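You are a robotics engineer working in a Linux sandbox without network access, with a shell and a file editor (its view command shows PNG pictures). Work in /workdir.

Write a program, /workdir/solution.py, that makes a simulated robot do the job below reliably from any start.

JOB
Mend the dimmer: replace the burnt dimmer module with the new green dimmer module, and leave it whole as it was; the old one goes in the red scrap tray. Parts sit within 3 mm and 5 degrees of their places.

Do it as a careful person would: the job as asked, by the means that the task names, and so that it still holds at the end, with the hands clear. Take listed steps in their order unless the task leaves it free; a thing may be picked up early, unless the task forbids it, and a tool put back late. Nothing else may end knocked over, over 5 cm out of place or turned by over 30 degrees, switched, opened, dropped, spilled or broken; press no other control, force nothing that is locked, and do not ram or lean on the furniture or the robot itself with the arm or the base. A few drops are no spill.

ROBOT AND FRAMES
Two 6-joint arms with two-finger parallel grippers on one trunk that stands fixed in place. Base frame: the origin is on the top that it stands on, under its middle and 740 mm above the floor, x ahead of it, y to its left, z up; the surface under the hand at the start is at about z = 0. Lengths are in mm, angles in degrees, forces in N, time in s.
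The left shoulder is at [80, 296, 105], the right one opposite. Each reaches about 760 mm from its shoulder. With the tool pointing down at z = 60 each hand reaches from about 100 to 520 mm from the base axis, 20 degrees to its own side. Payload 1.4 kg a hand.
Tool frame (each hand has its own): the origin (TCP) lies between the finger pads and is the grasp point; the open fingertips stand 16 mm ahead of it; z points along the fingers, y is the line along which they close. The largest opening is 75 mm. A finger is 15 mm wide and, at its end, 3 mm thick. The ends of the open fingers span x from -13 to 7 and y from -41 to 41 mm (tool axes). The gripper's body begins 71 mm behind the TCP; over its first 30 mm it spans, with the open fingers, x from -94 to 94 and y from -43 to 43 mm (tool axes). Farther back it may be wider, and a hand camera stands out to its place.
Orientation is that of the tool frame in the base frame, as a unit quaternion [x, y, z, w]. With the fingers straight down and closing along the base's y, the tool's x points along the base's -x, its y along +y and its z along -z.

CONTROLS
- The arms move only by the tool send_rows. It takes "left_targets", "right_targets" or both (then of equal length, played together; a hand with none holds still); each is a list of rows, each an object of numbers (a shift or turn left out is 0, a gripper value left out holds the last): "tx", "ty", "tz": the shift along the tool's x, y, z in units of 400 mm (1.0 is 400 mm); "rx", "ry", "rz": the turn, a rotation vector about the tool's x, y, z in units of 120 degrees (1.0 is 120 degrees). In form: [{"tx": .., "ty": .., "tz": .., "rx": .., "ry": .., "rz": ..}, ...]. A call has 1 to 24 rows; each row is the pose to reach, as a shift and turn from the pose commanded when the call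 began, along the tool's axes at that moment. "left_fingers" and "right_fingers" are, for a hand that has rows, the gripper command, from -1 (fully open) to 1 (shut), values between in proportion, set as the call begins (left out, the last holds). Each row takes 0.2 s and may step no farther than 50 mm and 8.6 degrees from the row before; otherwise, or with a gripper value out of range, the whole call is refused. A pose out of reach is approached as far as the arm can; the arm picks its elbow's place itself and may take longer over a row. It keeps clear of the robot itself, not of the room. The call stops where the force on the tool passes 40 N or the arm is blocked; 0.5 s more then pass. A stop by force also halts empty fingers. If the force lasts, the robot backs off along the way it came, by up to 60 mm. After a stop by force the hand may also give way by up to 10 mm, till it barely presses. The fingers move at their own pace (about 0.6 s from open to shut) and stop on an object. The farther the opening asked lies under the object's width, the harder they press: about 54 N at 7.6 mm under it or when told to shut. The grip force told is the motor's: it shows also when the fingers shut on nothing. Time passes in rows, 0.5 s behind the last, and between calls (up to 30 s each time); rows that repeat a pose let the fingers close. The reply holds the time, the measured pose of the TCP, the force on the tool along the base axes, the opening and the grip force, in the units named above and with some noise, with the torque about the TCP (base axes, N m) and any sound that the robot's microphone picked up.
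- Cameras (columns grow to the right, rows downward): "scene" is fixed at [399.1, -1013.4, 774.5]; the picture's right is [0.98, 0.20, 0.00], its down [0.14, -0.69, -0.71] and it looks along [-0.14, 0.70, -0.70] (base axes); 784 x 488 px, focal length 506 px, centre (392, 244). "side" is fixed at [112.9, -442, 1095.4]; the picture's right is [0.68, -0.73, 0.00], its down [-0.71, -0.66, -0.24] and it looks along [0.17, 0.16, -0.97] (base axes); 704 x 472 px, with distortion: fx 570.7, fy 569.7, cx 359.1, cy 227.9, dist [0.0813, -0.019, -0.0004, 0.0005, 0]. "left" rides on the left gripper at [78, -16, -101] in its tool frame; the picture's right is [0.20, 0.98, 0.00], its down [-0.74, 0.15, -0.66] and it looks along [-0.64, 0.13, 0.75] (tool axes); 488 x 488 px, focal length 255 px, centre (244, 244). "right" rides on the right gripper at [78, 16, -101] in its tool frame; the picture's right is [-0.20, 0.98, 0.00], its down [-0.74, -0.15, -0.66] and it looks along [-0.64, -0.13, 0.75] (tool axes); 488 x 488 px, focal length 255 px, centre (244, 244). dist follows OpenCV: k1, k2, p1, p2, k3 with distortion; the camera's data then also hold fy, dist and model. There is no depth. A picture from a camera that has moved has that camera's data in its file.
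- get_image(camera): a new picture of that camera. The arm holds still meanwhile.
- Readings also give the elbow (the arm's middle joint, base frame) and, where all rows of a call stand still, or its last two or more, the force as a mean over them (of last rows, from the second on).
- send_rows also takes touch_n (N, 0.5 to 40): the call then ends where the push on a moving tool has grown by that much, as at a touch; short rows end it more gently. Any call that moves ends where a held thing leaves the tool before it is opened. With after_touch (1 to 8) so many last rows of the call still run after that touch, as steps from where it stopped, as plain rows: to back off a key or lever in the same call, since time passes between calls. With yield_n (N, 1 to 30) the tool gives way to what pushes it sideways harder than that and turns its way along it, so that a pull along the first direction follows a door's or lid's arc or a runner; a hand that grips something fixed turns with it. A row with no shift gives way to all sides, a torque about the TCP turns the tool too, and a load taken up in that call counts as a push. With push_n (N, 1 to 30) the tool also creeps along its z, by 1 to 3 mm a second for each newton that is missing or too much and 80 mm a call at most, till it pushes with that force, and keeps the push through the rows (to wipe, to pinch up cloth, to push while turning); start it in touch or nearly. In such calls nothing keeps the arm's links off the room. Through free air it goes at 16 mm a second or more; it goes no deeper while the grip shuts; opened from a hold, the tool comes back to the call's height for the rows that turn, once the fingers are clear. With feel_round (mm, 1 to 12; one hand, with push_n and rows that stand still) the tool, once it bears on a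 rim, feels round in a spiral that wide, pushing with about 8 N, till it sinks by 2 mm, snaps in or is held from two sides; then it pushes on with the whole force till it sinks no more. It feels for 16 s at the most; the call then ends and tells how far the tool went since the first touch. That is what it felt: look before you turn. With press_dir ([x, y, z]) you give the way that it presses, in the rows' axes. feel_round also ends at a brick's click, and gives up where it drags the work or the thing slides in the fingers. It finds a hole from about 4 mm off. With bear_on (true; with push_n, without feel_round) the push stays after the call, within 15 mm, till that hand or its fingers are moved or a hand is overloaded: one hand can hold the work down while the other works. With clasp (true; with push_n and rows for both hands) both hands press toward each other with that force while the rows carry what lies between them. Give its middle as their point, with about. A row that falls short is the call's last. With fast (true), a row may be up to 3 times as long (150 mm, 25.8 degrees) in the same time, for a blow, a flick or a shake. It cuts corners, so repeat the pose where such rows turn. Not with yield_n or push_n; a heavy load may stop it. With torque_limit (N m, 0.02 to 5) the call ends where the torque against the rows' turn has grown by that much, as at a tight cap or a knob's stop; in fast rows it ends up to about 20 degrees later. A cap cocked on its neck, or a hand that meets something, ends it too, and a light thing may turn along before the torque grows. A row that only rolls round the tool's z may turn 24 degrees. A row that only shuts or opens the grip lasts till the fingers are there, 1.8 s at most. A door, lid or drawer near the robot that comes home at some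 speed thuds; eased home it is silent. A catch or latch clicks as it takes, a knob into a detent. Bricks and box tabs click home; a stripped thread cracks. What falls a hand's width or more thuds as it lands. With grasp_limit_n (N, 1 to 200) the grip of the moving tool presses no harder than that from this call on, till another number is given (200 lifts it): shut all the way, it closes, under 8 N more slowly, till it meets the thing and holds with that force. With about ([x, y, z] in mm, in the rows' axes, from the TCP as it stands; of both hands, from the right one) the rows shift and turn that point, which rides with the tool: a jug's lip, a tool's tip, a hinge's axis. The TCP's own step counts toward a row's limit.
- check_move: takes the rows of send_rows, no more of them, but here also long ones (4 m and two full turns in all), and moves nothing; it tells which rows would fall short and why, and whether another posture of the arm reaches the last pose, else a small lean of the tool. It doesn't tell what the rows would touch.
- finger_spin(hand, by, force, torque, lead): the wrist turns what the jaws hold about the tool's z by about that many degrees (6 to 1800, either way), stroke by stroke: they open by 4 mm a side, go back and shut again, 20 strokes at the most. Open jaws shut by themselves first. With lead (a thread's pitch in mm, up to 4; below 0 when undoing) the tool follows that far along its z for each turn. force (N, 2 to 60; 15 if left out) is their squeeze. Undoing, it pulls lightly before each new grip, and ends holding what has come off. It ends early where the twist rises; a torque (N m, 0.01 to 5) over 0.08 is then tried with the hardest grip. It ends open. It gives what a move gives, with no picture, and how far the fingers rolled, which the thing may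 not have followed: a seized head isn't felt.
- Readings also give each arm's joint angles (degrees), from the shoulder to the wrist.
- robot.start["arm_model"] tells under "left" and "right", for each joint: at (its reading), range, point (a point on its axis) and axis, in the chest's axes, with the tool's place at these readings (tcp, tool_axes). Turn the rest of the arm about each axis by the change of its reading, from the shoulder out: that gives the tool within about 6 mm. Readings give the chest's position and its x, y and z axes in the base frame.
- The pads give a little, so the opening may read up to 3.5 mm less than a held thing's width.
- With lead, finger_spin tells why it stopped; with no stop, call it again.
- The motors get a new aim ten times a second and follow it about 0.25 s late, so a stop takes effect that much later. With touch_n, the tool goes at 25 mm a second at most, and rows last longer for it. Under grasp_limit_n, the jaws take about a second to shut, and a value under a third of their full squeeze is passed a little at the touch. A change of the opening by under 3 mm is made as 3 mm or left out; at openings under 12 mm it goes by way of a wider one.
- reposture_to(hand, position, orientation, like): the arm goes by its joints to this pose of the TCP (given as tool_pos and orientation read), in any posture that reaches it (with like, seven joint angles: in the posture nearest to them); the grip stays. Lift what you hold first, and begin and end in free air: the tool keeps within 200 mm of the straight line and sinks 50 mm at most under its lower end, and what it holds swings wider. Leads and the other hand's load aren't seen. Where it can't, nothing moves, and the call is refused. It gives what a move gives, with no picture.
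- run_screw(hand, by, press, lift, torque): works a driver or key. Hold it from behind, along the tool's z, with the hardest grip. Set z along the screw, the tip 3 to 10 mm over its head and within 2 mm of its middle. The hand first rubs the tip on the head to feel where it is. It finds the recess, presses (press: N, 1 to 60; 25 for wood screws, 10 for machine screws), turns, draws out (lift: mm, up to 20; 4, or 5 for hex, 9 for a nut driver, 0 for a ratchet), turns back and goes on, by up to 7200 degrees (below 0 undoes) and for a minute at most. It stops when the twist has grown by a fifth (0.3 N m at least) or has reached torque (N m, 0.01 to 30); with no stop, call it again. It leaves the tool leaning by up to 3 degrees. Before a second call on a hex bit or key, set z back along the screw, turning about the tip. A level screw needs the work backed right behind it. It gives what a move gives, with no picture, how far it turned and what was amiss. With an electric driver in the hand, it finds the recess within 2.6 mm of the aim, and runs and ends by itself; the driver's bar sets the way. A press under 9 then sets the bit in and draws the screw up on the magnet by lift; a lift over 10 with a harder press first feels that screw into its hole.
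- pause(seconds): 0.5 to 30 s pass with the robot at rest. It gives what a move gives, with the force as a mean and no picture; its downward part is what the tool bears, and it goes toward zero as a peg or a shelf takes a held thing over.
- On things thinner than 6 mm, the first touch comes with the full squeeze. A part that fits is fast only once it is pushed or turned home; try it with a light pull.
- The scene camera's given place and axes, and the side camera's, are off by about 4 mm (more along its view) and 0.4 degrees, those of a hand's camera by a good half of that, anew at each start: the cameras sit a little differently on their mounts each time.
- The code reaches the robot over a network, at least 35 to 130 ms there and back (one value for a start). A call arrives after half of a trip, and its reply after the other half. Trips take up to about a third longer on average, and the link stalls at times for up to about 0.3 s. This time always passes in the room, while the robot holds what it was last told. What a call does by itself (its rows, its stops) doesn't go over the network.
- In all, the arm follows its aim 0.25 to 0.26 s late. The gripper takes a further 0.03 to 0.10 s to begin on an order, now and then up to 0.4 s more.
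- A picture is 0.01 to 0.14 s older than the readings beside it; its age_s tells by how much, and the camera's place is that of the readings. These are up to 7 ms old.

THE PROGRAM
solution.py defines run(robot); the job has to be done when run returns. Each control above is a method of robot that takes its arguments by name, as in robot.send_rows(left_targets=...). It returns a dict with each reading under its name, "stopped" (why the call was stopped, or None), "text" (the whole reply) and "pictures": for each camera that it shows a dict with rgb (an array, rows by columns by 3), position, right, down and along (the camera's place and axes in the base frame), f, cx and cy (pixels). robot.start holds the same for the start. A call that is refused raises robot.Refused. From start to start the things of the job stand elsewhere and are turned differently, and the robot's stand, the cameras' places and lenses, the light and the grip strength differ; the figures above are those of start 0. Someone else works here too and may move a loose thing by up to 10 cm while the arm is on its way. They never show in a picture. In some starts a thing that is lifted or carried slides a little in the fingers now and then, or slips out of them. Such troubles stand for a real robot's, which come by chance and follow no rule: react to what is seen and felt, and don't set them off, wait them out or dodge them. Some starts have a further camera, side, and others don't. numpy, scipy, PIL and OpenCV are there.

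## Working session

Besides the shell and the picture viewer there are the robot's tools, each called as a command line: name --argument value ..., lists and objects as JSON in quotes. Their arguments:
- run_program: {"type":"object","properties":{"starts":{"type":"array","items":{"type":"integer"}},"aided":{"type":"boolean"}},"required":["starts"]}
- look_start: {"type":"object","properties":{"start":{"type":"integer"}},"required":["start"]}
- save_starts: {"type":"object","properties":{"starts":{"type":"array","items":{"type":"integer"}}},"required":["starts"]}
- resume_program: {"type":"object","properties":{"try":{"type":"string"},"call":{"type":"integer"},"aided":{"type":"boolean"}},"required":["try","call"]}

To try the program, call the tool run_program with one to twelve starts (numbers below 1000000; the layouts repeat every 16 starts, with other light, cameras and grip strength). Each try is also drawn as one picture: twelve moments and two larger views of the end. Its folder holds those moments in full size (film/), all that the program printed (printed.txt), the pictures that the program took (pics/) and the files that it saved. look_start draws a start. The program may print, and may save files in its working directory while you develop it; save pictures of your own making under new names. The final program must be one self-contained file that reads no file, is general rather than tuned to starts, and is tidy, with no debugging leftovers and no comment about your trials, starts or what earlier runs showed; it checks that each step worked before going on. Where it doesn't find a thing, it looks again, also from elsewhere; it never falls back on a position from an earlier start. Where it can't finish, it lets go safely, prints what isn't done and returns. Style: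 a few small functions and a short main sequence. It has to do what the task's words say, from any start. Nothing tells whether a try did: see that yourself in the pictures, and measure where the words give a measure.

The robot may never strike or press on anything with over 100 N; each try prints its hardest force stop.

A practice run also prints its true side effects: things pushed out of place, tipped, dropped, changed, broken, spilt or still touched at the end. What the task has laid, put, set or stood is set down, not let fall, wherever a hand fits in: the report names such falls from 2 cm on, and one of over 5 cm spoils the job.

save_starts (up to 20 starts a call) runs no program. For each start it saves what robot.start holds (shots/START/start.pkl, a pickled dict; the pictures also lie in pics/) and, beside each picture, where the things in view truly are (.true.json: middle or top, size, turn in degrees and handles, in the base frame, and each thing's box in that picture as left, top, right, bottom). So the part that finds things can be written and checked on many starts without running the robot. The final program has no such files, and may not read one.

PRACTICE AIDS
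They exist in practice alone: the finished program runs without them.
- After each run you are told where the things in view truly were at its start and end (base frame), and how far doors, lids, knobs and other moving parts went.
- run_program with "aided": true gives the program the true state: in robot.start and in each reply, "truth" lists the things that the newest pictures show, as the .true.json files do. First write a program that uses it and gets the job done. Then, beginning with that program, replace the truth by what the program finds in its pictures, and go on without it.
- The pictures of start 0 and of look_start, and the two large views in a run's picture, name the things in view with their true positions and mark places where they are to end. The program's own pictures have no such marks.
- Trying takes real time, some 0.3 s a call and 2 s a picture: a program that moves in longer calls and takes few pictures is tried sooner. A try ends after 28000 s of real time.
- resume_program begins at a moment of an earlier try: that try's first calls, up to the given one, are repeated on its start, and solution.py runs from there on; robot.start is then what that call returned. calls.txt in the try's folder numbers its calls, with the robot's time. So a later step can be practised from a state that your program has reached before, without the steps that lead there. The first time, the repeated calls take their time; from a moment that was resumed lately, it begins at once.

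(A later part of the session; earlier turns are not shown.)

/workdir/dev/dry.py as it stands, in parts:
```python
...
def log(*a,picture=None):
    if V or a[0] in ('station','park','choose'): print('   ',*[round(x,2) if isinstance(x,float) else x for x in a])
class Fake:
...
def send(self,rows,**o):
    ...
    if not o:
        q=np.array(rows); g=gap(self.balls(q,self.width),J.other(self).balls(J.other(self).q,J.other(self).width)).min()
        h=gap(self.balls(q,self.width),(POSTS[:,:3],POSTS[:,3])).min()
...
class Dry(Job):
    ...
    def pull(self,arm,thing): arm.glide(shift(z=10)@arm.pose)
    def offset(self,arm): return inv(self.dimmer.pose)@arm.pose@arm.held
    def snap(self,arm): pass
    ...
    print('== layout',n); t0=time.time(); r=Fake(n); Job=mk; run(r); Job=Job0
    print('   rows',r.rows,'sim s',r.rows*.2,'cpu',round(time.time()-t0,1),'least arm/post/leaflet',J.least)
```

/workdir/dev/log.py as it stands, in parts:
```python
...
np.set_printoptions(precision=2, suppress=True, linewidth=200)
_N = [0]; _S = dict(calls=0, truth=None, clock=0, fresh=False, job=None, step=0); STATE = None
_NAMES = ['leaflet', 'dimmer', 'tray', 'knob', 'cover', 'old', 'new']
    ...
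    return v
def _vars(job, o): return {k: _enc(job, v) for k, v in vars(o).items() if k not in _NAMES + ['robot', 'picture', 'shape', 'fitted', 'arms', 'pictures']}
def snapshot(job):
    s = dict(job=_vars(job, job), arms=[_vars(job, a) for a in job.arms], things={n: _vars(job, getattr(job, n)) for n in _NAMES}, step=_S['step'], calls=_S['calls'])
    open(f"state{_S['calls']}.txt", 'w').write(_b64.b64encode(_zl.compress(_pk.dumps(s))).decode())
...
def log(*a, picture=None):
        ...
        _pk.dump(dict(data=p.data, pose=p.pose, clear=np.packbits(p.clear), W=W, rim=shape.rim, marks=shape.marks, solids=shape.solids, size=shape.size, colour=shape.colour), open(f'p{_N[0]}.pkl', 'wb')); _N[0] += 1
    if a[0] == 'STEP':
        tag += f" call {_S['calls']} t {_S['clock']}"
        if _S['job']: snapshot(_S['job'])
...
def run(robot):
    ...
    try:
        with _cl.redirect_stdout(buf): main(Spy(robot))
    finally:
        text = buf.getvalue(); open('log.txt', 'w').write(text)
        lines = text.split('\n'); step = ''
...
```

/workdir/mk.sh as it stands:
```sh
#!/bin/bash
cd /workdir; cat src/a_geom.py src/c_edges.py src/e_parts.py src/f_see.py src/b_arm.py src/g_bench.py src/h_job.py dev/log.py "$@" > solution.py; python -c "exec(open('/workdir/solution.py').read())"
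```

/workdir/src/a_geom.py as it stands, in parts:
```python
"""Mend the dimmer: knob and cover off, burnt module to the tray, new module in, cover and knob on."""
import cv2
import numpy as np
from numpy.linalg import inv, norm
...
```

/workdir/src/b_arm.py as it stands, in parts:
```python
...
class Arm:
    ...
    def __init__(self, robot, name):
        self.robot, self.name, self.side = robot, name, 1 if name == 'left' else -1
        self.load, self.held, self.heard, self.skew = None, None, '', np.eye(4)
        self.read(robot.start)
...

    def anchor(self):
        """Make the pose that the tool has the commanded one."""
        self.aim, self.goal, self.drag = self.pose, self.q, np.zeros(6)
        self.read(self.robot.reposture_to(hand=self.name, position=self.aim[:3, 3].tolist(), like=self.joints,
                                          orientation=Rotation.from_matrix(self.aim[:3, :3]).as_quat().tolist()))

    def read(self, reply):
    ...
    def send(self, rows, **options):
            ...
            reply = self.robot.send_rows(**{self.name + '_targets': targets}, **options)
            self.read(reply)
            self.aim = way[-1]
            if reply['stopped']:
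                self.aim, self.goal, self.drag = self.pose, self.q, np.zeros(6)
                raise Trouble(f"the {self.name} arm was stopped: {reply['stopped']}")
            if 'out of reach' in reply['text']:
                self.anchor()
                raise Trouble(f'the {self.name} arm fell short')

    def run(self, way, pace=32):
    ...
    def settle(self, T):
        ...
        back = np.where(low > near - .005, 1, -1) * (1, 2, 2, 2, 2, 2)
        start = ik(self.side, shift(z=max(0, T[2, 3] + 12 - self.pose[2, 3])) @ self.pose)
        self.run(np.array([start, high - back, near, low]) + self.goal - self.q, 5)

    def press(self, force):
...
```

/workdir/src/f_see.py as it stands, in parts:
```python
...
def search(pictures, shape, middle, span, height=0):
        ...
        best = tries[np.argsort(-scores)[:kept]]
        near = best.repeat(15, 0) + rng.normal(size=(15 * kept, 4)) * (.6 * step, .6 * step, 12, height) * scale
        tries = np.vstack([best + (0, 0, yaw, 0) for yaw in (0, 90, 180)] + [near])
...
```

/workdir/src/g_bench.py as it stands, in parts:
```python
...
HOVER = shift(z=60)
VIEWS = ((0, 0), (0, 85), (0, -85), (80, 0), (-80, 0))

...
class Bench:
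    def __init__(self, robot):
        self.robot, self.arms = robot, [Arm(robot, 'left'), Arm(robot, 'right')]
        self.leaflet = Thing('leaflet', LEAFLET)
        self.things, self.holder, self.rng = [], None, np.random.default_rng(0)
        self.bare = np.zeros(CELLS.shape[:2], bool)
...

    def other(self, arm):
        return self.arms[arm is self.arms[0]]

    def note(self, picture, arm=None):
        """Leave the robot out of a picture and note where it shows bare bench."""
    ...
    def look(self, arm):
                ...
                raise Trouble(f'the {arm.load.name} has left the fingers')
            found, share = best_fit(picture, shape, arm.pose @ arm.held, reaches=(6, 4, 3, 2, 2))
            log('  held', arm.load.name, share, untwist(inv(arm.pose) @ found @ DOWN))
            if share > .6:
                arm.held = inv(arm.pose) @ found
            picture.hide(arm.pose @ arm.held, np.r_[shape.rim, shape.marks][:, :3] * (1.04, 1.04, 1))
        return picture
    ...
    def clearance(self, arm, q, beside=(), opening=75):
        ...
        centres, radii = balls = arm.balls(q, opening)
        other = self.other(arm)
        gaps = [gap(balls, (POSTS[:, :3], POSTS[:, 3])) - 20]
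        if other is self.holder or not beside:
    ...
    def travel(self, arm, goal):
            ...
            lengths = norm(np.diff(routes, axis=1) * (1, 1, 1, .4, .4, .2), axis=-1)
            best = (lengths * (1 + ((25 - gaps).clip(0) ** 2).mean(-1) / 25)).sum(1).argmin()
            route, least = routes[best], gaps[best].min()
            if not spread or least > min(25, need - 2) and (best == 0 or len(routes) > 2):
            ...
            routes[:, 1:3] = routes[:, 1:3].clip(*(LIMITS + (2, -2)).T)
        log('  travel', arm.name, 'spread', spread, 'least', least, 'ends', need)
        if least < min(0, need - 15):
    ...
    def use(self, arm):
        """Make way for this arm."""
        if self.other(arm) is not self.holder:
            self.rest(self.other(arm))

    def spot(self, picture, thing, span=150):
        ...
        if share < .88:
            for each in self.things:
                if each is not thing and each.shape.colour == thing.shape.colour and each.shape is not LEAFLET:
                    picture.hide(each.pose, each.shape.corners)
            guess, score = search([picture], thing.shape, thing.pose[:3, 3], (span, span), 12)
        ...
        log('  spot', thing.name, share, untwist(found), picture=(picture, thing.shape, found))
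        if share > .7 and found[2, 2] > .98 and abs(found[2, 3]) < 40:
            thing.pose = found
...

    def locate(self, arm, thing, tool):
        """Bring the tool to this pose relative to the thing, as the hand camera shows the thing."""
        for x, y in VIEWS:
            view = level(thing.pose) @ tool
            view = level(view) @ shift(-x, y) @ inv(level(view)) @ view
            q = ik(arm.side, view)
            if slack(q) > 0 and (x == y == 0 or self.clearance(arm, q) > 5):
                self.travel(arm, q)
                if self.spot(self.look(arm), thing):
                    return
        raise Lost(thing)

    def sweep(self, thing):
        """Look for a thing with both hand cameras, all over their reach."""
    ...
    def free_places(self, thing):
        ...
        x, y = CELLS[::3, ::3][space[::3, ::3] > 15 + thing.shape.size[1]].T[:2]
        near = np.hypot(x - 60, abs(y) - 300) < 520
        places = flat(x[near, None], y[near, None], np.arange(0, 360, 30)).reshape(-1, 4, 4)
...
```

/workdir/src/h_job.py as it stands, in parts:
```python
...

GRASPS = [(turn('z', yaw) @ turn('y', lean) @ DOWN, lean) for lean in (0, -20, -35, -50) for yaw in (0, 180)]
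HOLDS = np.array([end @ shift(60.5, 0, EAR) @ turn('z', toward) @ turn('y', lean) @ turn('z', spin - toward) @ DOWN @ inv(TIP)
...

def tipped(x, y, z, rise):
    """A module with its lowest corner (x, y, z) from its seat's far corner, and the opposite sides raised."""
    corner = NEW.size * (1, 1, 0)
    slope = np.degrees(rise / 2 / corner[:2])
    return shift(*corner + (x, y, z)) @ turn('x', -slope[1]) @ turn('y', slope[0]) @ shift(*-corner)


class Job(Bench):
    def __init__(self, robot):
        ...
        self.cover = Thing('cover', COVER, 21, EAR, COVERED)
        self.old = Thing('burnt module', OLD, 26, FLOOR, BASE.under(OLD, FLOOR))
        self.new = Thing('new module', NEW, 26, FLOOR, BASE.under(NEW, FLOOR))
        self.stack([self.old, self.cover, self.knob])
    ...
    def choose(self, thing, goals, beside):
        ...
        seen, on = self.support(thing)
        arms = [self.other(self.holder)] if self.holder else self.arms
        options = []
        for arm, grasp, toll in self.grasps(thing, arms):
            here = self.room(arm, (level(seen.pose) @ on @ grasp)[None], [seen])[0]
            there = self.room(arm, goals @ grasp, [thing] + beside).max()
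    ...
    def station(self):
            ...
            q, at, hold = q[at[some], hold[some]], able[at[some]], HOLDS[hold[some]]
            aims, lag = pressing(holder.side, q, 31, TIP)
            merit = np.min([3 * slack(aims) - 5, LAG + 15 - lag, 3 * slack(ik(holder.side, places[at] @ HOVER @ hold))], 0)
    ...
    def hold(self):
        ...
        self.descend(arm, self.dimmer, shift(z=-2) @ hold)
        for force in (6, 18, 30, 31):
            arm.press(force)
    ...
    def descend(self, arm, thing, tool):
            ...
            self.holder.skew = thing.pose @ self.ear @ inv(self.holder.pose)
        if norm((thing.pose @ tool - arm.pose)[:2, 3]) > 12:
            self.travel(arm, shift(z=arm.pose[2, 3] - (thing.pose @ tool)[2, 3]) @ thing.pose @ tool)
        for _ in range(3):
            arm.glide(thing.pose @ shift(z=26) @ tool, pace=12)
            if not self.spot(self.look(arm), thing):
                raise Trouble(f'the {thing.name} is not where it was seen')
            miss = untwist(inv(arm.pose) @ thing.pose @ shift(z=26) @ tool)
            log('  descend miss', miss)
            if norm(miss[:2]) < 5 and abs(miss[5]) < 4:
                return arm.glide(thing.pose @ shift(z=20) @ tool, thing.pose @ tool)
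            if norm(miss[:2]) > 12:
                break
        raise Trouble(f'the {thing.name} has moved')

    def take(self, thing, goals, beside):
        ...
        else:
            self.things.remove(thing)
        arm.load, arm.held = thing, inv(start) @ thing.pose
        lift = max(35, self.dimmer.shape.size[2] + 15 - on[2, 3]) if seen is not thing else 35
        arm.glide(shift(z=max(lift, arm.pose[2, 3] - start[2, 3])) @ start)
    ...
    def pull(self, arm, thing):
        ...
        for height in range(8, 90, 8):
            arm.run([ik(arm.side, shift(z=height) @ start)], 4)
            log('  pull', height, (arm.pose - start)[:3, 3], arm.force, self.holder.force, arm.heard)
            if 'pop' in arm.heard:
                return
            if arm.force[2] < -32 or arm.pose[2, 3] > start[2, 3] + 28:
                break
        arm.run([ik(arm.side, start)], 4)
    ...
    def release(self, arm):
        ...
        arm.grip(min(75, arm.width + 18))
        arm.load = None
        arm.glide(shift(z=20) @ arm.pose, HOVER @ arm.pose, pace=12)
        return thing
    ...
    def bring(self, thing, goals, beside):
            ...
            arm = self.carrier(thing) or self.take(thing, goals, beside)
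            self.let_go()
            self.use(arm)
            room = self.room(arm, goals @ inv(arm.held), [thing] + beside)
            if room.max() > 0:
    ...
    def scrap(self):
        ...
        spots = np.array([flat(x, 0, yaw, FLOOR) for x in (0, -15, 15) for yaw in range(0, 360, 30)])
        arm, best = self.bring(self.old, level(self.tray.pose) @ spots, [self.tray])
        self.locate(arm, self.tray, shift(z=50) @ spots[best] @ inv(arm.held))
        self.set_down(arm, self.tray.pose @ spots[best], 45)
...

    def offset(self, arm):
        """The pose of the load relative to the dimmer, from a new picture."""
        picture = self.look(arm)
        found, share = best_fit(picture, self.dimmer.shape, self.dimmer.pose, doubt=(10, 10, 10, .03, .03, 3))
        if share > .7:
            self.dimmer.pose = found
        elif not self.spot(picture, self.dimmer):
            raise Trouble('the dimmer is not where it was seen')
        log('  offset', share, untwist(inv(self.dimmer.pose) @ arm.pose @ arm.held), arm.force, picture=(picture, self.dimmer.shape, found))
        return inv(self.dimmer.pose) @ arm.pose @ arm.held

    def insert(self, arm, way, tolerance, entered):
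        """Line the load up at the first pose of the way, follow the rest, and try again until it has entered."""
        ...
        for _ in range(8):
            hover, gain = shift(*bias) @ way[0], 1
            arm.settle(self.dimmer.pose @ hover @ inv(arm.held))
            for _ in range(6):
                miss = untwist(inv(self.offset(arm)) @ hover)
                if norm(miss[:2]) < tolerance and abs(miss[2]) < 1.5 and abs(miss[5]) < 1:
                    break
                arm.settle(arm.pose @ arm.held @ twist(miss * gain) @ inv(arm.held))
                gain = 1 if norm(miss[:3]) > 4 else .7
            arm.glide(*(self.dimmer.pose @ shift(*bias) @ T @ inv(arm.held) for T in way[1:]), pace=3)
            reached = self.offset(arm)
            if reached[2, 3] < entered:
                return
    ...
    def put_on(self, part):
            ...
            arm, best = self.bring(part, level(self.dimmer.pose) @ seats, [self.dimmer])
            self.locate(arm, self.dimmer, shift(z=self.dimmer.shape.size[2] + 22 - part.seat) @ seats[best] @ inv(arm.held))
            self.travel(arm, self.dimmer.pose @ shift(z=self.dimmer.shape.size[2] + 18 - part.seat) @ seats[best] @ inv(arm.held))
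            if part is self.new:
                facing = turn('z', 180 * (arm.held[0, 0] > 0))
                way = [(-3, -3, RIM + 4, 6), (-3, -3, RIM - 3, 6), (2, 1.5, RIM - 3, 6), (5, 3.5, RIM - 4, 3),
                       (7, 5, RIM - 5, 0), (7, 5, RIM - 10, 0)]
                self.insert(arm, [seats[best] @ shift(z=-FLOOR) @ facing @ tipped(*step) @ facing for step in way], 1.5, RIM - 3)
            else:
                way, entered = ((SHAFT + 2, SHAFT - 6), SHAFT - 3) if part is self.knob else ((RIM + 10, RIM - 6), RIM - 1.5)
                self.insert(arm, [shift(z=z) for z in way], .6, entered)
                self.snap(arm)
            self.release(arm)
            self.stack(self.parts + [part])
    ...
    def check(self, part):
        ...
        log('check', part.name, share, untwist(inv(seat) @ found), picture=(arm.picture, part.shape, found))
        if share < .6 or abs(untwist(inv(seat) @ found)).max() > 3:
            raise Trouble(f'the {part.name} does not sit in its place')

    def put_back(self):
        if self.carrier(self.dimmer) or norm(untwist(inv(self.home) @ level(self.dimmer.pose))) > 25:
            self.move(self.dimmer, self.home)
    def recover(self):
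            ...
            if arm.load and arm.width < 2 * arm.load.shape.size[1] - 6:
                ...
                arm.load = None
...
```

View /workdir/v/m.png

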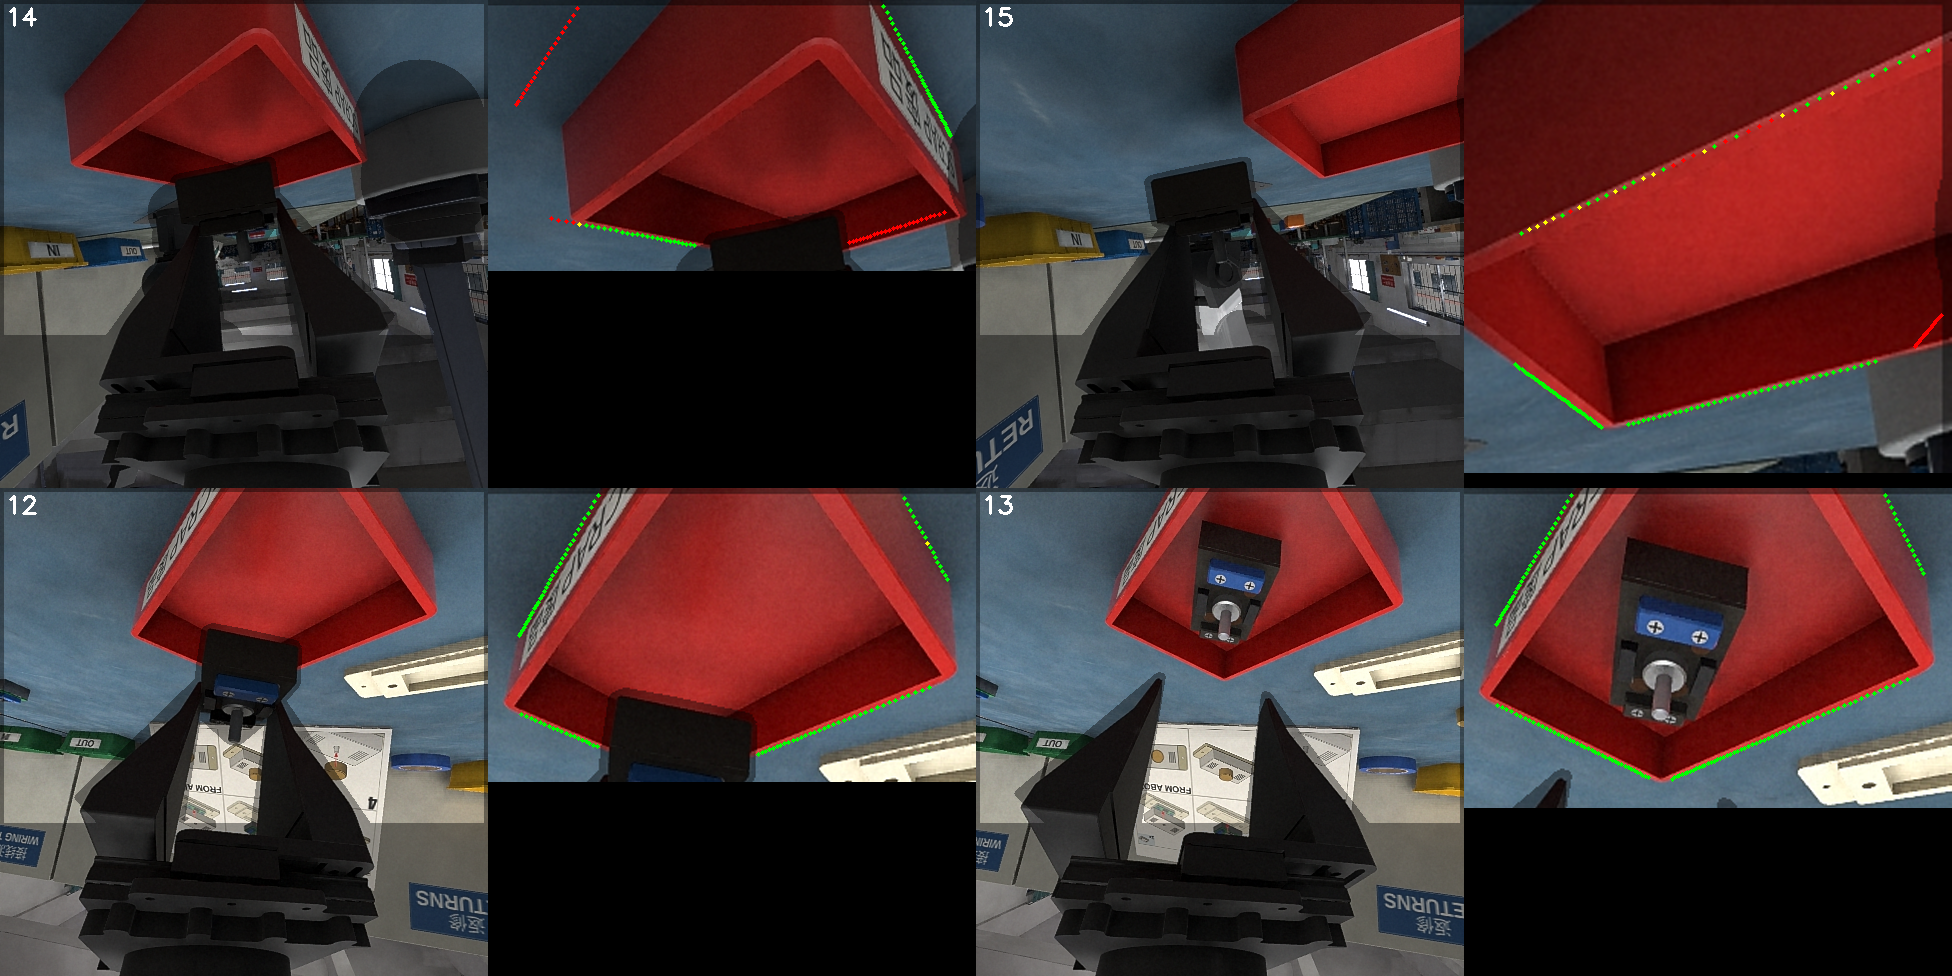

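```bash
cd /workdir; cp -r src old/src_033; python - <<'EOF'
exec(open('dev/sub.py').read())
sub('f_see.py',("rng.normal(size=(15 * kept, 4))","rng.normal(size=(15 * len(best), 4))"))
sub('b_arm.py',
("self.load, self.held, self.heard, self.skew = None, None, '', np.eye(4)","self.load, self.held, self.heard, self.skew, self.other = None, np.eye(4), '', np.eye(4), None"),
('''    def anchor(self):
        """Make the pose that the tool has the commanded one."""
        self.aim, self.goal, self.drag = self.pose, self.q, np.zeros(6)
        self.read(self.robot.reposture_to(hand=self.name, position=self.aim[:3, 3].tolist(), like=self.joints,
                                          orientation=Rotation.from_matrix(self.aim[:3, :3]).as_quat().tolist()))
''','''    def halted(self):
        self.aim, self.goal, self.drag = self.pose, self.q, np.zeros(6)

    def anchor(self):
        """Make the pose that the tool has the commanded one."""
        self.halted()
        with suppress(self.robot.Refused):
            self.read(self.robot.reposture_to(hand=self.name, position=self.aim[:3, 3].tolist(), like=self.joints,
                                              orientation=Rotation.from_matrix(self.aim[:3, :3]).as_quat().tolist()))
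'''),
('''            self.read(reply)
            self.aim = way[-1]
            if reply['stopped']:
                self.aim, self.goal, self.drag = self.pose, self.q, np.zeros(6)
''','''            self.read(reply)
            self.other.read(reply)
            self.aim = way[-1]
            if reply['stopped']:
                self.halted()
                log('  stop', self.other.force, self.other.goal - self.other.q)
                if self.other.force[2] < 15:
                    self.other.halted()
'''),
('''        start = ik(self.side, shift(z=max(0, T[2, 3] + 12 - self.pose[2, 3])) @ self.pose)
        self.run(np.array([start, high - back, near, low]) + self.goal - self.q, 5)
''','''        start = ik(self.side, shift(z=max(0, T[2, 3] + 12 - self.pose[2, 3])) @ self.pose)
        self.run([start, (high - back).clip(*LIMITS.T), near, low], 5)
'''))
sub('a_geom.py',("import cv2\n","from contextlib import suppress\n\nimport cv2\n"))
sub('g_bench.py',
("VIEWS = ((0, 0), (0, 85), (0, -85), (80, 0), (-80, 0))","VIEWS = ((0, 0), (0, 65), (0, -65), (90, 0), (-80, 0))"),
('''        self.leaflet = Thing('leaflet', LEAFLET)
''','''        self.arms[0].other, self.arms[1].other = self.arms[::-1]
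        self.leaflet = Thing('leaflet', LEAFLET)
'''),
('''    def other(self, arm):
        return self.arms[arm is self.arms[0]]

''',''),
('''            found, share = best_fit(picture, shape, arm.pose @ arm.held, reaches=(6, 4, 3, 2, 2))
            log('  held', arm.load.name, share, untwist(inv(arm.pose) @ found @ DOWN))
            if share > .6:
                arm.held = inv(arm.pose) @ found
''','''            guess = arm.pose @ arm.held
            found, share = best_fit(picture, shape, guess, reaches=(6, 4, 3, 2, 2))
            if share < .65:
                slid = [best_fit(picture, shape, shift(z=-sunk) @ guess @ turn('y', swung)) for sunk in (4, 14) for swung in (-10, 0, 10)]
                found, share = max(slid + [(found, share)], key=lambda result: result[1])
            log('  held', arm.load.name, share, untwist(inv(arm.pose) @ found)[:3], untwist(inv(guess) @ found), **(dict(picture=(picture, shape, found)) if share < .65 else {}))
            if share < .6:
                raise Trouble(f'the {arm.load.name} is not clearly seen in the fingers')
            arm.held = inv(arm.pose) @ found
'''),
("        other = self.other(arm)\n","        other = arm.other\n"),
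('''            best = (lengths * (1 + ((25 - gaps).clip(0) ** 2).mean(-1) / 25)).sum(1).argmin()
''','''            heights = (fk(arm.side, q)[..., 2, 3] - 100).clip(0) * bool(arm.load)
            best = (lengths * (1 + ((25 - gaps).clip(0) ** 2 / 25 + heights / 25).mean(-1))).sum(1).argmin()
'''),
("        log('  travel', arm.name, 'spread', spread, 'least', least, 'ends', need)","        log('  travel', arm.name, 'spread', spread, 'least', least, 'ends', need, 'high', heights[best].max())"),
('''        if self.other(arm) is not self.holder:
            self.rest(self.other(arm))
''','''        if arm.other is not self.holder:
            self.rest(arm.other)

    def around(self, thing):
        """The thing, and what it lies on or in."""
        return [each for each in self.things if each is thing or outside(each, level(thing.pose)[None, :3, 3]) < 10]
'''),
('''            for each in self.things:
                if each is not thing and each.shape.colour == thing.shape.colour and each.shape is not LEAFLET:
''','''            for each in self.things:
                if each not in self.around(thing) + [self.leaflet] and each.shape.colour == thing.shape.colour:
'''),
("if share > .7 and found[2, 2] > .98 and abs(found[2, 3]) < 40:","if share > .75 and found[2, 2] > .92 and -25 < found[2, 3] < 55:"),
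('''    def locate(self, arm, thing, tool):
        """Bring the tool to this pose relative to the thing, as the hand camera shows the thing."""
        for x, y in VIEWS:
            view = level(thing.pose) @ tool
            view = level(view) @ shift(-x, y) @ inv(level(view)) @ view
            q = ik(arm.side, view)
            if slack(q) > 0 and (x == y == 0 or self.clearance(arm, q) > 5):
                self.travel(arm, q)
                if self.spot(self.look(arm), thing):
                    return
''','''    def locate(self, arm, thing, tool, views=VIEWS):
        """See a thing with the hand camera, from this tool pose over it or else from near by."""
        last = level(thing.pose)
        for x, y in views:
            q = ik(arm.side, level(last @ tool) @ shift(-x, y) @ inv(level(last @ tool)) @ last @ tool)
            if slack(q) > 0 and (x == y == 0 or self.clearance(arm, q) > 5):
                self.travel(arm, q)
                if self.spot(self.look(arm), thing):
                    return self.unmoved(thing, last, 40)
'''),
('''    def sweep(self, thing):''','''    def unmoved(self, thing, last, limit):
        if norm((thing.pose - last)[:2, 3]) > limit or abs(heading(inv(last) @ thing.pose)) > limit / 2:
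            raise Trouble(f'the {thing.name} has moved')

    def offset(self, arm, thing):
        """The pose of the load, or else of the tool, relative to a thing whose slope is known, from a new picture."""
        picture, last = self.look(arm), thing.pose
        found, share = best_fit(picture, thing.shape, last, doubt=(10, 10, 10, .03, .03, 3))
        log('  offset', share, untwist(inv(found) @ arm.pose @ arm.held), arm.force, picture=(picture, thing.shape, found))
        if share > .8:
            thing.pose = found
        elif not self.spot(picture, thing):
            raise Trouble(f'the {thing.name} is not where it was seen')
        self.unmoved(thing, last, 18)
        return inv(thing.pose) @ arm.pose @ arm.held

    def line_up(self, arm, thing, goal, tolerance):
        """Bring the load, or else the tool, to this pose relative to a thing."""
        aim = thing.pose @ goal
        if norm((aim - arm.pose @ arm.held)[:2, 3]) > 12:
            self.travel(arm, shift(z=max(15, (arm.pose @ arm.held - aim)[2, 3])) @ aim @ inv(arm.held))
        for gain in (1, .6, .5, .4, .4, .4):
            arm.settle(aim @ inv(arm.held))
            miss = untwist(inv(self.offset(arm, thing)) @ goal)
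            log('    miss', miss)
            if norm(miss[:2]) < tolerance and abs(miss[2]) < tolerance + 2 and abs(miss[5]) < tolerance + .4:
                return
            aim = aim @ twist(miss * gain)

    def sweep(self, thing):'''),
("near = np.hypot(x - 60, abs(y) - 300) < 520","near = (np.hypot(x - 60, abs(y) - 300) < 520) & (x > 50)"))
sub('h_job.py',
("for lean in (0, -20, -35, -50) for yaw","for lean in (0, -20, -35) for yaw"),
('''def tipped(x, y, z, rise):
    """A module with its lowest corner (x, y, z) from its seat's far corner, and the opposite sides raised."""
    corner = NEW.size * (1, 1, 0)
    slope = np.degrees(rise / 2 / corner[:2])
''','''def tipped(shape, x, y, z, *rise):
    """A part with its lowest corner at (x, y, z) from that corner's place, and the opposite sides raised."""
    corner = shape.size * (1, 1, 0)
    slope = np.degrees(np.divide(rise, 2 * corner[:2]))
'''),
('''class Job(Bench):''','''# Module and cover go in with one corner first; sliding that corner home lines them up with the base.
MODULE_WAY = np.array([tipped(NEW, x, y, RIM + z, rise, rise) for x, y, z, rise in (
    (-3, -3, 4, 6), (-3, -3, -3, 6), (2, 1.5, -3, 6), (5, 3.5, -4, 3), (7, 5, -5, 0), (7, 5, -10, 0))])
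COVER_WAY = np.array([tipped(COVER, by, by, RIM + z, 3 * rise, 2 * rise) for by, z, rise in (
    (1.5, 1, 1), (1.5, -5, 1), (-3, -5, 1), (-4, -7, 0))])


class Job(Bench):'''),
("Thing('burnt module', OLD, 26,","Thing('burnt module', OLD, 28,"),
("Thing('new module', NEW, 26,","Thing('new module', NEW, 27,"),
("arms = [self.other(self.holder)] if","arms = [self.holder.other] if"),
("@ grasp)[None], [seen])[0]","@ grasp)[None], self.around(seen))[0]"),
("pressing(holder.side, q, 31, TIP)","pressing(holder.side, q, 26, TIP)"),
("for force in (6, 18, 30, 31):","for force in (6, 18, 25, 26):"),
('''        if norm((thing.pose @ tool - arm.pose)[:2, 3]) > 12:
            self.travel(arm, shift(z=arm.pose[2, 3] - (thing.pose @ tool)[2, 3]) @ thing.pose @ tool)
        for _ in range(3):
            arm.glide(thing.pose @ shift(z=26) @ tool, pace=12)
            if not self.spot(self.look(arm), thing):
                raise Trouble(f'the {thing.name} is not where it was seen')
            miss = untwist(inv(arm.pose) @ thing.pose @ shift(z=26) @ tool)
            log('  descend miss', miss)
            if norm(miss[:2]) < 5 and abs(miss[5]) < 4:
                return arm.glide(thing.pose @ shift(z=20) @ tool, thing.pose @ tool)
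            if norm(miss[:2]) > 12:
                break
        raise Trouble(f'the {thing.name} has moved')
''','''        self.line_up(arm, thing, shift(z=24) @ tool, 3)
        arm.glide(thing.pose @ tool)
'''),
('''            self.things.remove(thing)
        arm.load''','''            self.things.remove(thing)
            self.bare |= outside(thing, CELLS) < 50
        arm.load'''),
('''            arm.run([ik(arm.side, shift(z=height) @ start)], 4)
''','''            try:
                arm.run([ik(arm.side, shift(z=height) @ start)], 4)
            except Trouble:
                if 'pop' not in arm.heard:
                    raise
'''),
('''        arm.load = None
        arm.glide(shift(z=20)''','''        arm.load, arm.held = None, np.eye(4)
        arm.glide(shift(z=20)'''),
('''        arm, best = self.bring(self.old, level(self.tray.pose) @ spots, [self.tray])
        self.locate(arm, self.tray, shift(z=50) @''','''        self.let_go()
        arm, best = self.bring(self.old, level(self.tray.pose) @ spots, [self.tray])
        self.locate(arm, self.tray, shift(z=60) @'''),
('''    def offset(self, arm):
        """The pose of the load relative to the dimmer, from a new picture."""
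        picture = self.look(arm)
        found, share = best_fit(picture, self.dimmer.shape, self.dimmer.pose, doubt=(10, 10, 10, .03, .03, 3))
        if share > .7:
            self.dimmer.pose = found
        elif not self.spot(picture, self.dimmer):
            raise Trouble('the dimmer is not where it was seen')
        log('  offset', share, untwist(inv(self.dimmer.pose) @ arm.pose @ arm.held), arm.force, picture=(picture, self.dimmer.shape, found))
        return inv(self.dimmer.pose) @ arm.pose @ arm.held

''',''),
('''            hover, gain = shift(*bias) @ way[0], 1
            arm.settle(self.dimmer.pose @ hover @ inv(arm.held))
            for _ in range(6):
                miss = untwist(inv(self.offset(arm)) @ hover)
                if norm(miss[:2]) < tolerance and abs(miss[2]) < 1.5 and abs(miss[5]) < 1:
                    break
                arm.settle(arm.pose @ arm.held @ twist(miss * gain) @ inv(arm.held))
                gain = 1 if norm(miss[:3]) > 4 else .7
            arm.glide(*(self.dimmer.pose @ shift(*bias) @ T @ inv(arm.held) for T in way[1:]), pace=3)
            reached = self.offset(arm)
''','''            self.line_up(arm, self.dimmer, shift(*bias) @ way[0], tolerance)
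            arm.glide(*self.dimmer.pose @ shift(*bias) @ way[1:] @ inv(arm.held), pace=3)
            reached = self.offset(arm, self.dimmer)
'''),
('''            self.locate(arm, self.dimmer, shift(z=self.dimmer.shape.size[2] + 22 - part.seat) @ seats[best] @ inv(arm.held))
            self.travel(arm, self.dimmer.pose @ shift(z=self.dimmer.shape.size[2] + 18 - part.seat) @ seats[best] @ inv(arm.held))
            if part is self.new:
                facing = turn('z', 180 * (arm.held[0, 0] > 0))
                way = [(-3, -3, RIM + 4, 6), (-3, -3, RIM - 3, 6), (2, 1.5, RIM - 3, 6), (5, 3.5, RIM - 4, 3),
                       (7, 5, RIM - 5, 0), (7, 5, RIM - 10, 0)]
                self.insert(arm, [seats[best] @ shift(z=-FLOOR) @ facing @ tipped(*step) @ facing for step in way], 1.5, RIM - 3)
            else:
                way, entered = ((SHAFT + 2, SHAFT - 6), SHAFT - 3) if part is self.knob else ((RIM + 10, RIM - 6), RIM - 1.5)
                self.insert(arm, [shift(z=z) for z in way], .6, entered)
                self.snap(arm)
''','''            above = shift(z=self.dimmer.shape.size[2] + 20 - part.seat) @ seats[best]
            self.locate(arm, self.dimmer, above @ inv(arm.held), VIEWS[1:] if part is self.cover else VIEWS)
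            self.travel(arm, self.dimmer.pose @ above @ inv(arm.held))
            if part is self.new:
                facing = turn('z', 180 * (arm.held[0, 0] > 0))
                self.insert(arm, seats[best] @ shift(z=-FLOOR) @ facing @ MODULE_WAY @ facing, 1.5, FLOOR + 3)
            elif part is self.cover:
                self.insert(arm, shift(z=(RIM + 13, RIM + 3)), .7, RIM + 6.5)
                arm.glide(*self.dimmer.pose @ COVER_WAY @ inv(arm.held), pace=3)
                log('corner', untwist(self.offset(arm, self.dimmer)))
                self.snap(arm)
            else:
                self.insert(arm, shift(z=(SHAFT + 2.5, SHAFT - 6)), .6, SHAFT - 3)
                self.snap(arm)
'''),
('''abs(untwist(inv(seat) @ found)).max() > 3:
''','''abs(untwist(inv(seat) @ found)).max() > 3:
            if part is self.new:
                self.stack(self.parts[:-1])
                self.things.append(part)
'''),
('''                arm.load.pose = level(arm.pose @ arm.held)
                self.things.append(arm.load)
                arm.load = None
''','''                thing, arm.load.pose = arm.load, level(arm.pose @ arm.held)
                if self.dimmer in self.around(thing):
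                    thing.pose = shift(z=min(self.dimmer.shape.size[2], thing.seat + 10)) @ thing.pose
                self.things.append(thing)
                arm.load, arm.held = None, np.eye(4)
'''),
('''        for _ in range(6):
            try:
                if trouble:
                    self.recover()
''','''        for count in range(8):
            try:
                if trouble:
                    self.recover()
                if count in (3, 6):
                    self.empty_hands()
'''),
("except (Trouble, self.robot.Refused) as error:","except (Trouble, ValueError, self.robot.Refused) as error:"),
("                print('trouble:', trouble)\n","                print('trouble:', trouble)\n                log('TROUBLE', trouble)\n"),
('''    def finish(self):
        """Set down whatever is held and take both hands away."""
        self.let_go()
        for arm in self.arms:
            if arm.load:
                self.park(arm, (arm.pose @ arm.held)[None], [])
''','''    def empty_hands(self):
        self.let_go()
        for arm in self.arms:
            if arm.load:
                self.park(arm, level(arm.pose @ arm.held)[None], [])

    def finish(self):
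        """Set down whatever is held and take both hands away."""
        self.empty_hands()
'''))
sub('../dev/log.py',("    if a[0] == 'STEP':\n","""    if a[0] == 'TROUBLE':
        if not isinstance(a[1], Trouble): _tb.print_exc(file=__import__('sys').stdout)
        snapshot(_S['job']); _S['troubles'] = _S.get('troubles', 0) + 1
        print('    at call', _S['calls']); tru()
        if _S['troubles'] >= MAX_TROUBLES: raise Enough
        return
    if a[0] == 'STEP':
"""),("STATE = None","STATE = None; MAX_TROUBLES = 99\nclass Enough(Exception): pass"),
("main(Spy(robot))\n","main(Spy(robot))\n    except Enough: print('stopped early')\n"),
("if k not in _NAMES + ['robot',","if k not in _NAMES + ['robot', 'other',"),
("step=_S['step'], calls","step=_S['step'] - ('TROUBLE' in [getattr(f.frame.f_locals.get('a'), '__getitem__', lambda i: 0)(0) for f in __import__('inspect').stack()[1:2]]), calls"))
s=open('dev/dry.py').read()
s=s.replace("J.other(self)","self.other").replace("def offset(self,arm): return inv(self.dimmer.pose)@arm.pose@arm.held","def offset(self,arm,t): return inv(t.pose)@arm.pose@arm.held")
s=s.replace("    if V or a[0] in ('station','park','choose')","    if a[0]=='  travel': J.high=max(getattr(J,'high',0),a[-1])\n    if V or a[0] in ('station','park','choose')").replace("'least arm/post/leaflet',J.least","'least arm/post/leaflet',J.least,'high',round(J.high)")
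open('dev/dry.py','w').write(s)
EOF
./mk.sh; cat dev/lib.py | head -20; (python dev/dry.py 0 1 2 3 4 5 6 7 > /tmp/d1.txt 2>&1 &  python dev/dry.py 8 9 10 11 12 13 14 15 > /tmp/d2.txt 2>&1; wait); cat /tmp/d1.txt /tmp/d2.txt | grep -v "choose\|park" | cut -c1-170
```

```text
import pickle,sys,json,glob,time
for f in ('a_geom','c_edges','e_parts','f_see','b_arm','g_bench','h_job'): exec(open(f'/workdir/src/{f}.py').read())
np.set_printoptions(precision=2, suppress=True, linewidth=170)
S=sorted(int(p.split('/')[-1]) for p in glob.glob('/workdir/shots/*'))
def truth(s):
    out={}
    for f in glob.glob(f'/workdir/shots/{s}/pics/*.true.json'):
        for t in json.load(open(f))['things']:
            if 'centre' in t: out[t['name']]=flat(*t['centre'][:2],t['yaw'])
    return out
def sheet(ims,cols,out='/workdir/v/m.png',sc=1):
    ims=list(ims)
    while len(ims)%cols: ims.append(np.zeros_like(ims[0]))
    im=np.vstack([np.hstack(ims[i:i+cols]) for i in range(0,len(ims),cols)])
    cv2.imwrite(out,cv2.resize(im,None,fx=sc,fy=sc,interpolation=cv2.INTER_AREA))
def draw(p,shape,W,size=600):
    V=edges_in_view(p,shape,W); uv=p.project(W,V[:,:3]); f,n,w=find_edges(p,V,W,2); e=((f-uv)*n).sum(1)
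    lo=np.maximum(uv.min(0)-20,0).astype(int); hi=(uv.max(0)+20).astype(int)
    im=np.ascontiguousarray((p.data['rgb']*(.6+.4*p.clear[...,None])).astype('u1')[lo[1]:hi[1],lo[0]:hi[0],::-1]); sc=size/max(im.shape[:2])
    im=cv2.resize(im,None,fx=sc,fy=sc,interpolation=cv2.INTER_CUBIC)
== layout 0
    station right 3000 17.44 9.79 [150. 150. 150.] False [ 0.6  -0.22 -0.77]
    station left 3000 20.52 16.37 [ 270. -180.  -60.] False [ 0.49  0.41 -0.77]
   rows 1345 sim s 269.0 cpu 5.2 least arm/post/leaflet [ 5.45 46.39 34.92] high 40
== layout 1
    station right 3000 22.0 20.81 [150.  90. 150.] False [ 0.64 -0.   -0.77]
    station left 3000 22.0 20.69 [180.  60.  60.] False [-0.64 -0.   -0.77]
   rows 1441 sim s 288.2 cpu 5.8 least arm/post/leaflet [17.14 40.68 21.55] high 3
== layout 2
   HIT right [455.  71. -30.] ['survey', 'rest', 'back_off', 'run'] [ 402.4  -246.48  124.7 ]
   HIT right [464.  71.  -4.] ['survey', 'rest', 'back_off', 'run'] [ 398.13 -270.68  141.91]
    station right 3000 21.98 21.37 [240. 210. -60.] False [-0.64  0.   -0.77]
    station left 3000 22.0 19.37 [210.   0. -90.] False [ 0.64  0.   -0.77]
   rows 1306 sim s 261.2 cpu 6.2 least arm/post/leaflet [ 13.16  14.69 -29.88] high 22
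== layout 3
    station right 2888 9.2 7.34 [ 150. -120.  -60.] False [-0.6  -0.22 -0.77]
    station left 3000 22.0 20.14 [ 150. -120. -150.] False [ 0.64  0.   -0.77]
   rows 1407 sim s 281.40000000000003 cpu 5.7 least arm/post/leaflet [11.91 46.56  2.86] high 77
== layout 4
    station right 3000 19.69 19.43 [300. 180. -60.] False [-0.64  0.   -0.77]
    station left 3000 10.07 7.82 [150.   0. -90.] False [ 0.53  0.   -0.85]
trouble: no place for the burnt module
trouble: no place for the burnt module
trouble: no place for the burnt module
trouble: no place for the burnt module
trouble: no place for the burnt module
trouble: no place for the burnt module
trouble: no place for the burnt module
trouble: no place for the burnt module
not done: put the burnt module in the tray, fit the new module, fit the cover, fit the knob, put the dimmer back
   rows 1049 sim s 209.8 cpu 5.3 least arm/post/leaflet [13.36 50.82 11.82] high 30
== layout 5
    station right 3000 22.0 17.96 [300.  60. -90.] False [-0.64  0.   -0.77]
    station left 3000 21.64 17.58 [ 210.   60. -120.] False [ 0.6   0.22 -0.77]
   rows 1682 sim s 336.40000000000003 cpu 6.1 least arm/post/leaflet [14.6  52.17 46.94] high 148
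== layout 6
    station right 3000 21.64 19.49 [210.   0. -90.] False [-0.6   0.22 -0.77]
    station left 3000 21.64 20.39 [ 210.  -90. -120.] False [ 0.6   0.22 -0.77]
   rows 1350 sim s 270.0 cpu 5.2 least arm/post/leaflet [10.17 48.61 47.75] high 15
== layout 7
    station right 3000 22.0 21.36 [210. -60. -90.] False [-0.64  0.   -0.77]
    station left 3000 22.0 28.0 [ 248. -112. -104.] True [ 0.64  0.   -0.77]
   rows 1185 sim s 237.0 cpu 4.4 least arm/post/leaflet [ 9.6  40.35  1.91] high 87
== layout 8
    station right 3000 10.14 6.05 [ 240.  180. -120.] False [-0.41  0.34 -0.85]
    station left 3000 22.0 21.23 [ 270. -180.  -60.] False [ 0.49  0.41 -0.77]
   rows 1374 sim s 274.8 cpu 5.4 least arm/post/leaflet [ 5.45 54.47  1.74] high 0
== layout 9
    station right 3000 21.64 27.64 [207. -42. -50.] True [-0.6   0.22 -0.77]
    station left 3000 22.0 21.7 [ 180.  -30. -120.] False [ 0.64  0.   -0.77]
   rows 1247 sim s 249.4 cpu 4.9 least arm/post/leaflet [ 9.78 55.37  1.7 ] high 37
== layout 10
    station right 3000 22.0 20.08 [240.  30. -60.] False [-0.64  0.   -0.77]
    station left 3000 22.0 19.95 [210.   0. -90.] False [ 0.64  0.   -0.77]
   rows 1444 sim s 288.8 cpu 4.6 least arm/post/leaflet [12.22 48.3  40.67] high 26
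== layout 11
   HIT left [456.  62. -14.] ['survey', 'rest', 'back_off', 'run'] [282.72 320.68 128.2 ]
    station right 3000 15.73 11.84 [180.  90. -30.] False [-0.6   0.22 -0.77]
    station left 3000 14.92 11.94 [ 120.  -90. -120.] False [ 0.6   0.22 -0.77]
   rows 1506 sim s 301.2 cpu 7.4 least arm/post/leaflet [ 10.89  38.15 -14.49] high 36
== layout 12
    station right 3000 21.64 20.59 [210. -60. -60.] False [-0.6   0.22 -0.77]
    station left 3000 22.0 28.0 [313. -82. -32.] True [ 0.49  0.41 -0.77]
   rows 1124 sim s 224.8 cpu 6.1 least arm/post/leaflet [ 5.73 55.37 35.55] high 59
== layout 13
    station right 3000 22.0 20.77 [300. 180. 120.] False [ 0.64 -0.   -0.77]
    station left 3000 22.0 19.09 [300.   0.  60.] False [-0.64 -0.   -0.77]
   rows 1569 sim s 313.8 cpu 5.7 least arm/post/leaflet [17.69 53.74 78.46] high 6
== layout 14
    station right 3000 21.64 20.55 [210. 120. -60.] False [-0.6   0.22 -0.77]
    station left 3000 21.64 19.65 [ 240.   30. -120.] False [ 0.6   0.22 -0.77]
   rows 1336 sim s 267.2 cpu 5.6 least arm/post/leaflet [10.18 55.03 58.64] high 18
== layout 15
    station right 3000 21.64 19.22 [330.  60. -60.] False [-0.6   0.22 -0.77]
    station left 3000 21.64 20.54 [ 300. -120.   60.] False [-0.6  -0.22 -0.77]
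   rows 1309 sim s 261.8 cpu 5.6 least arm/post/leaflet [ 9.09 55.37 39.24] high 16
```

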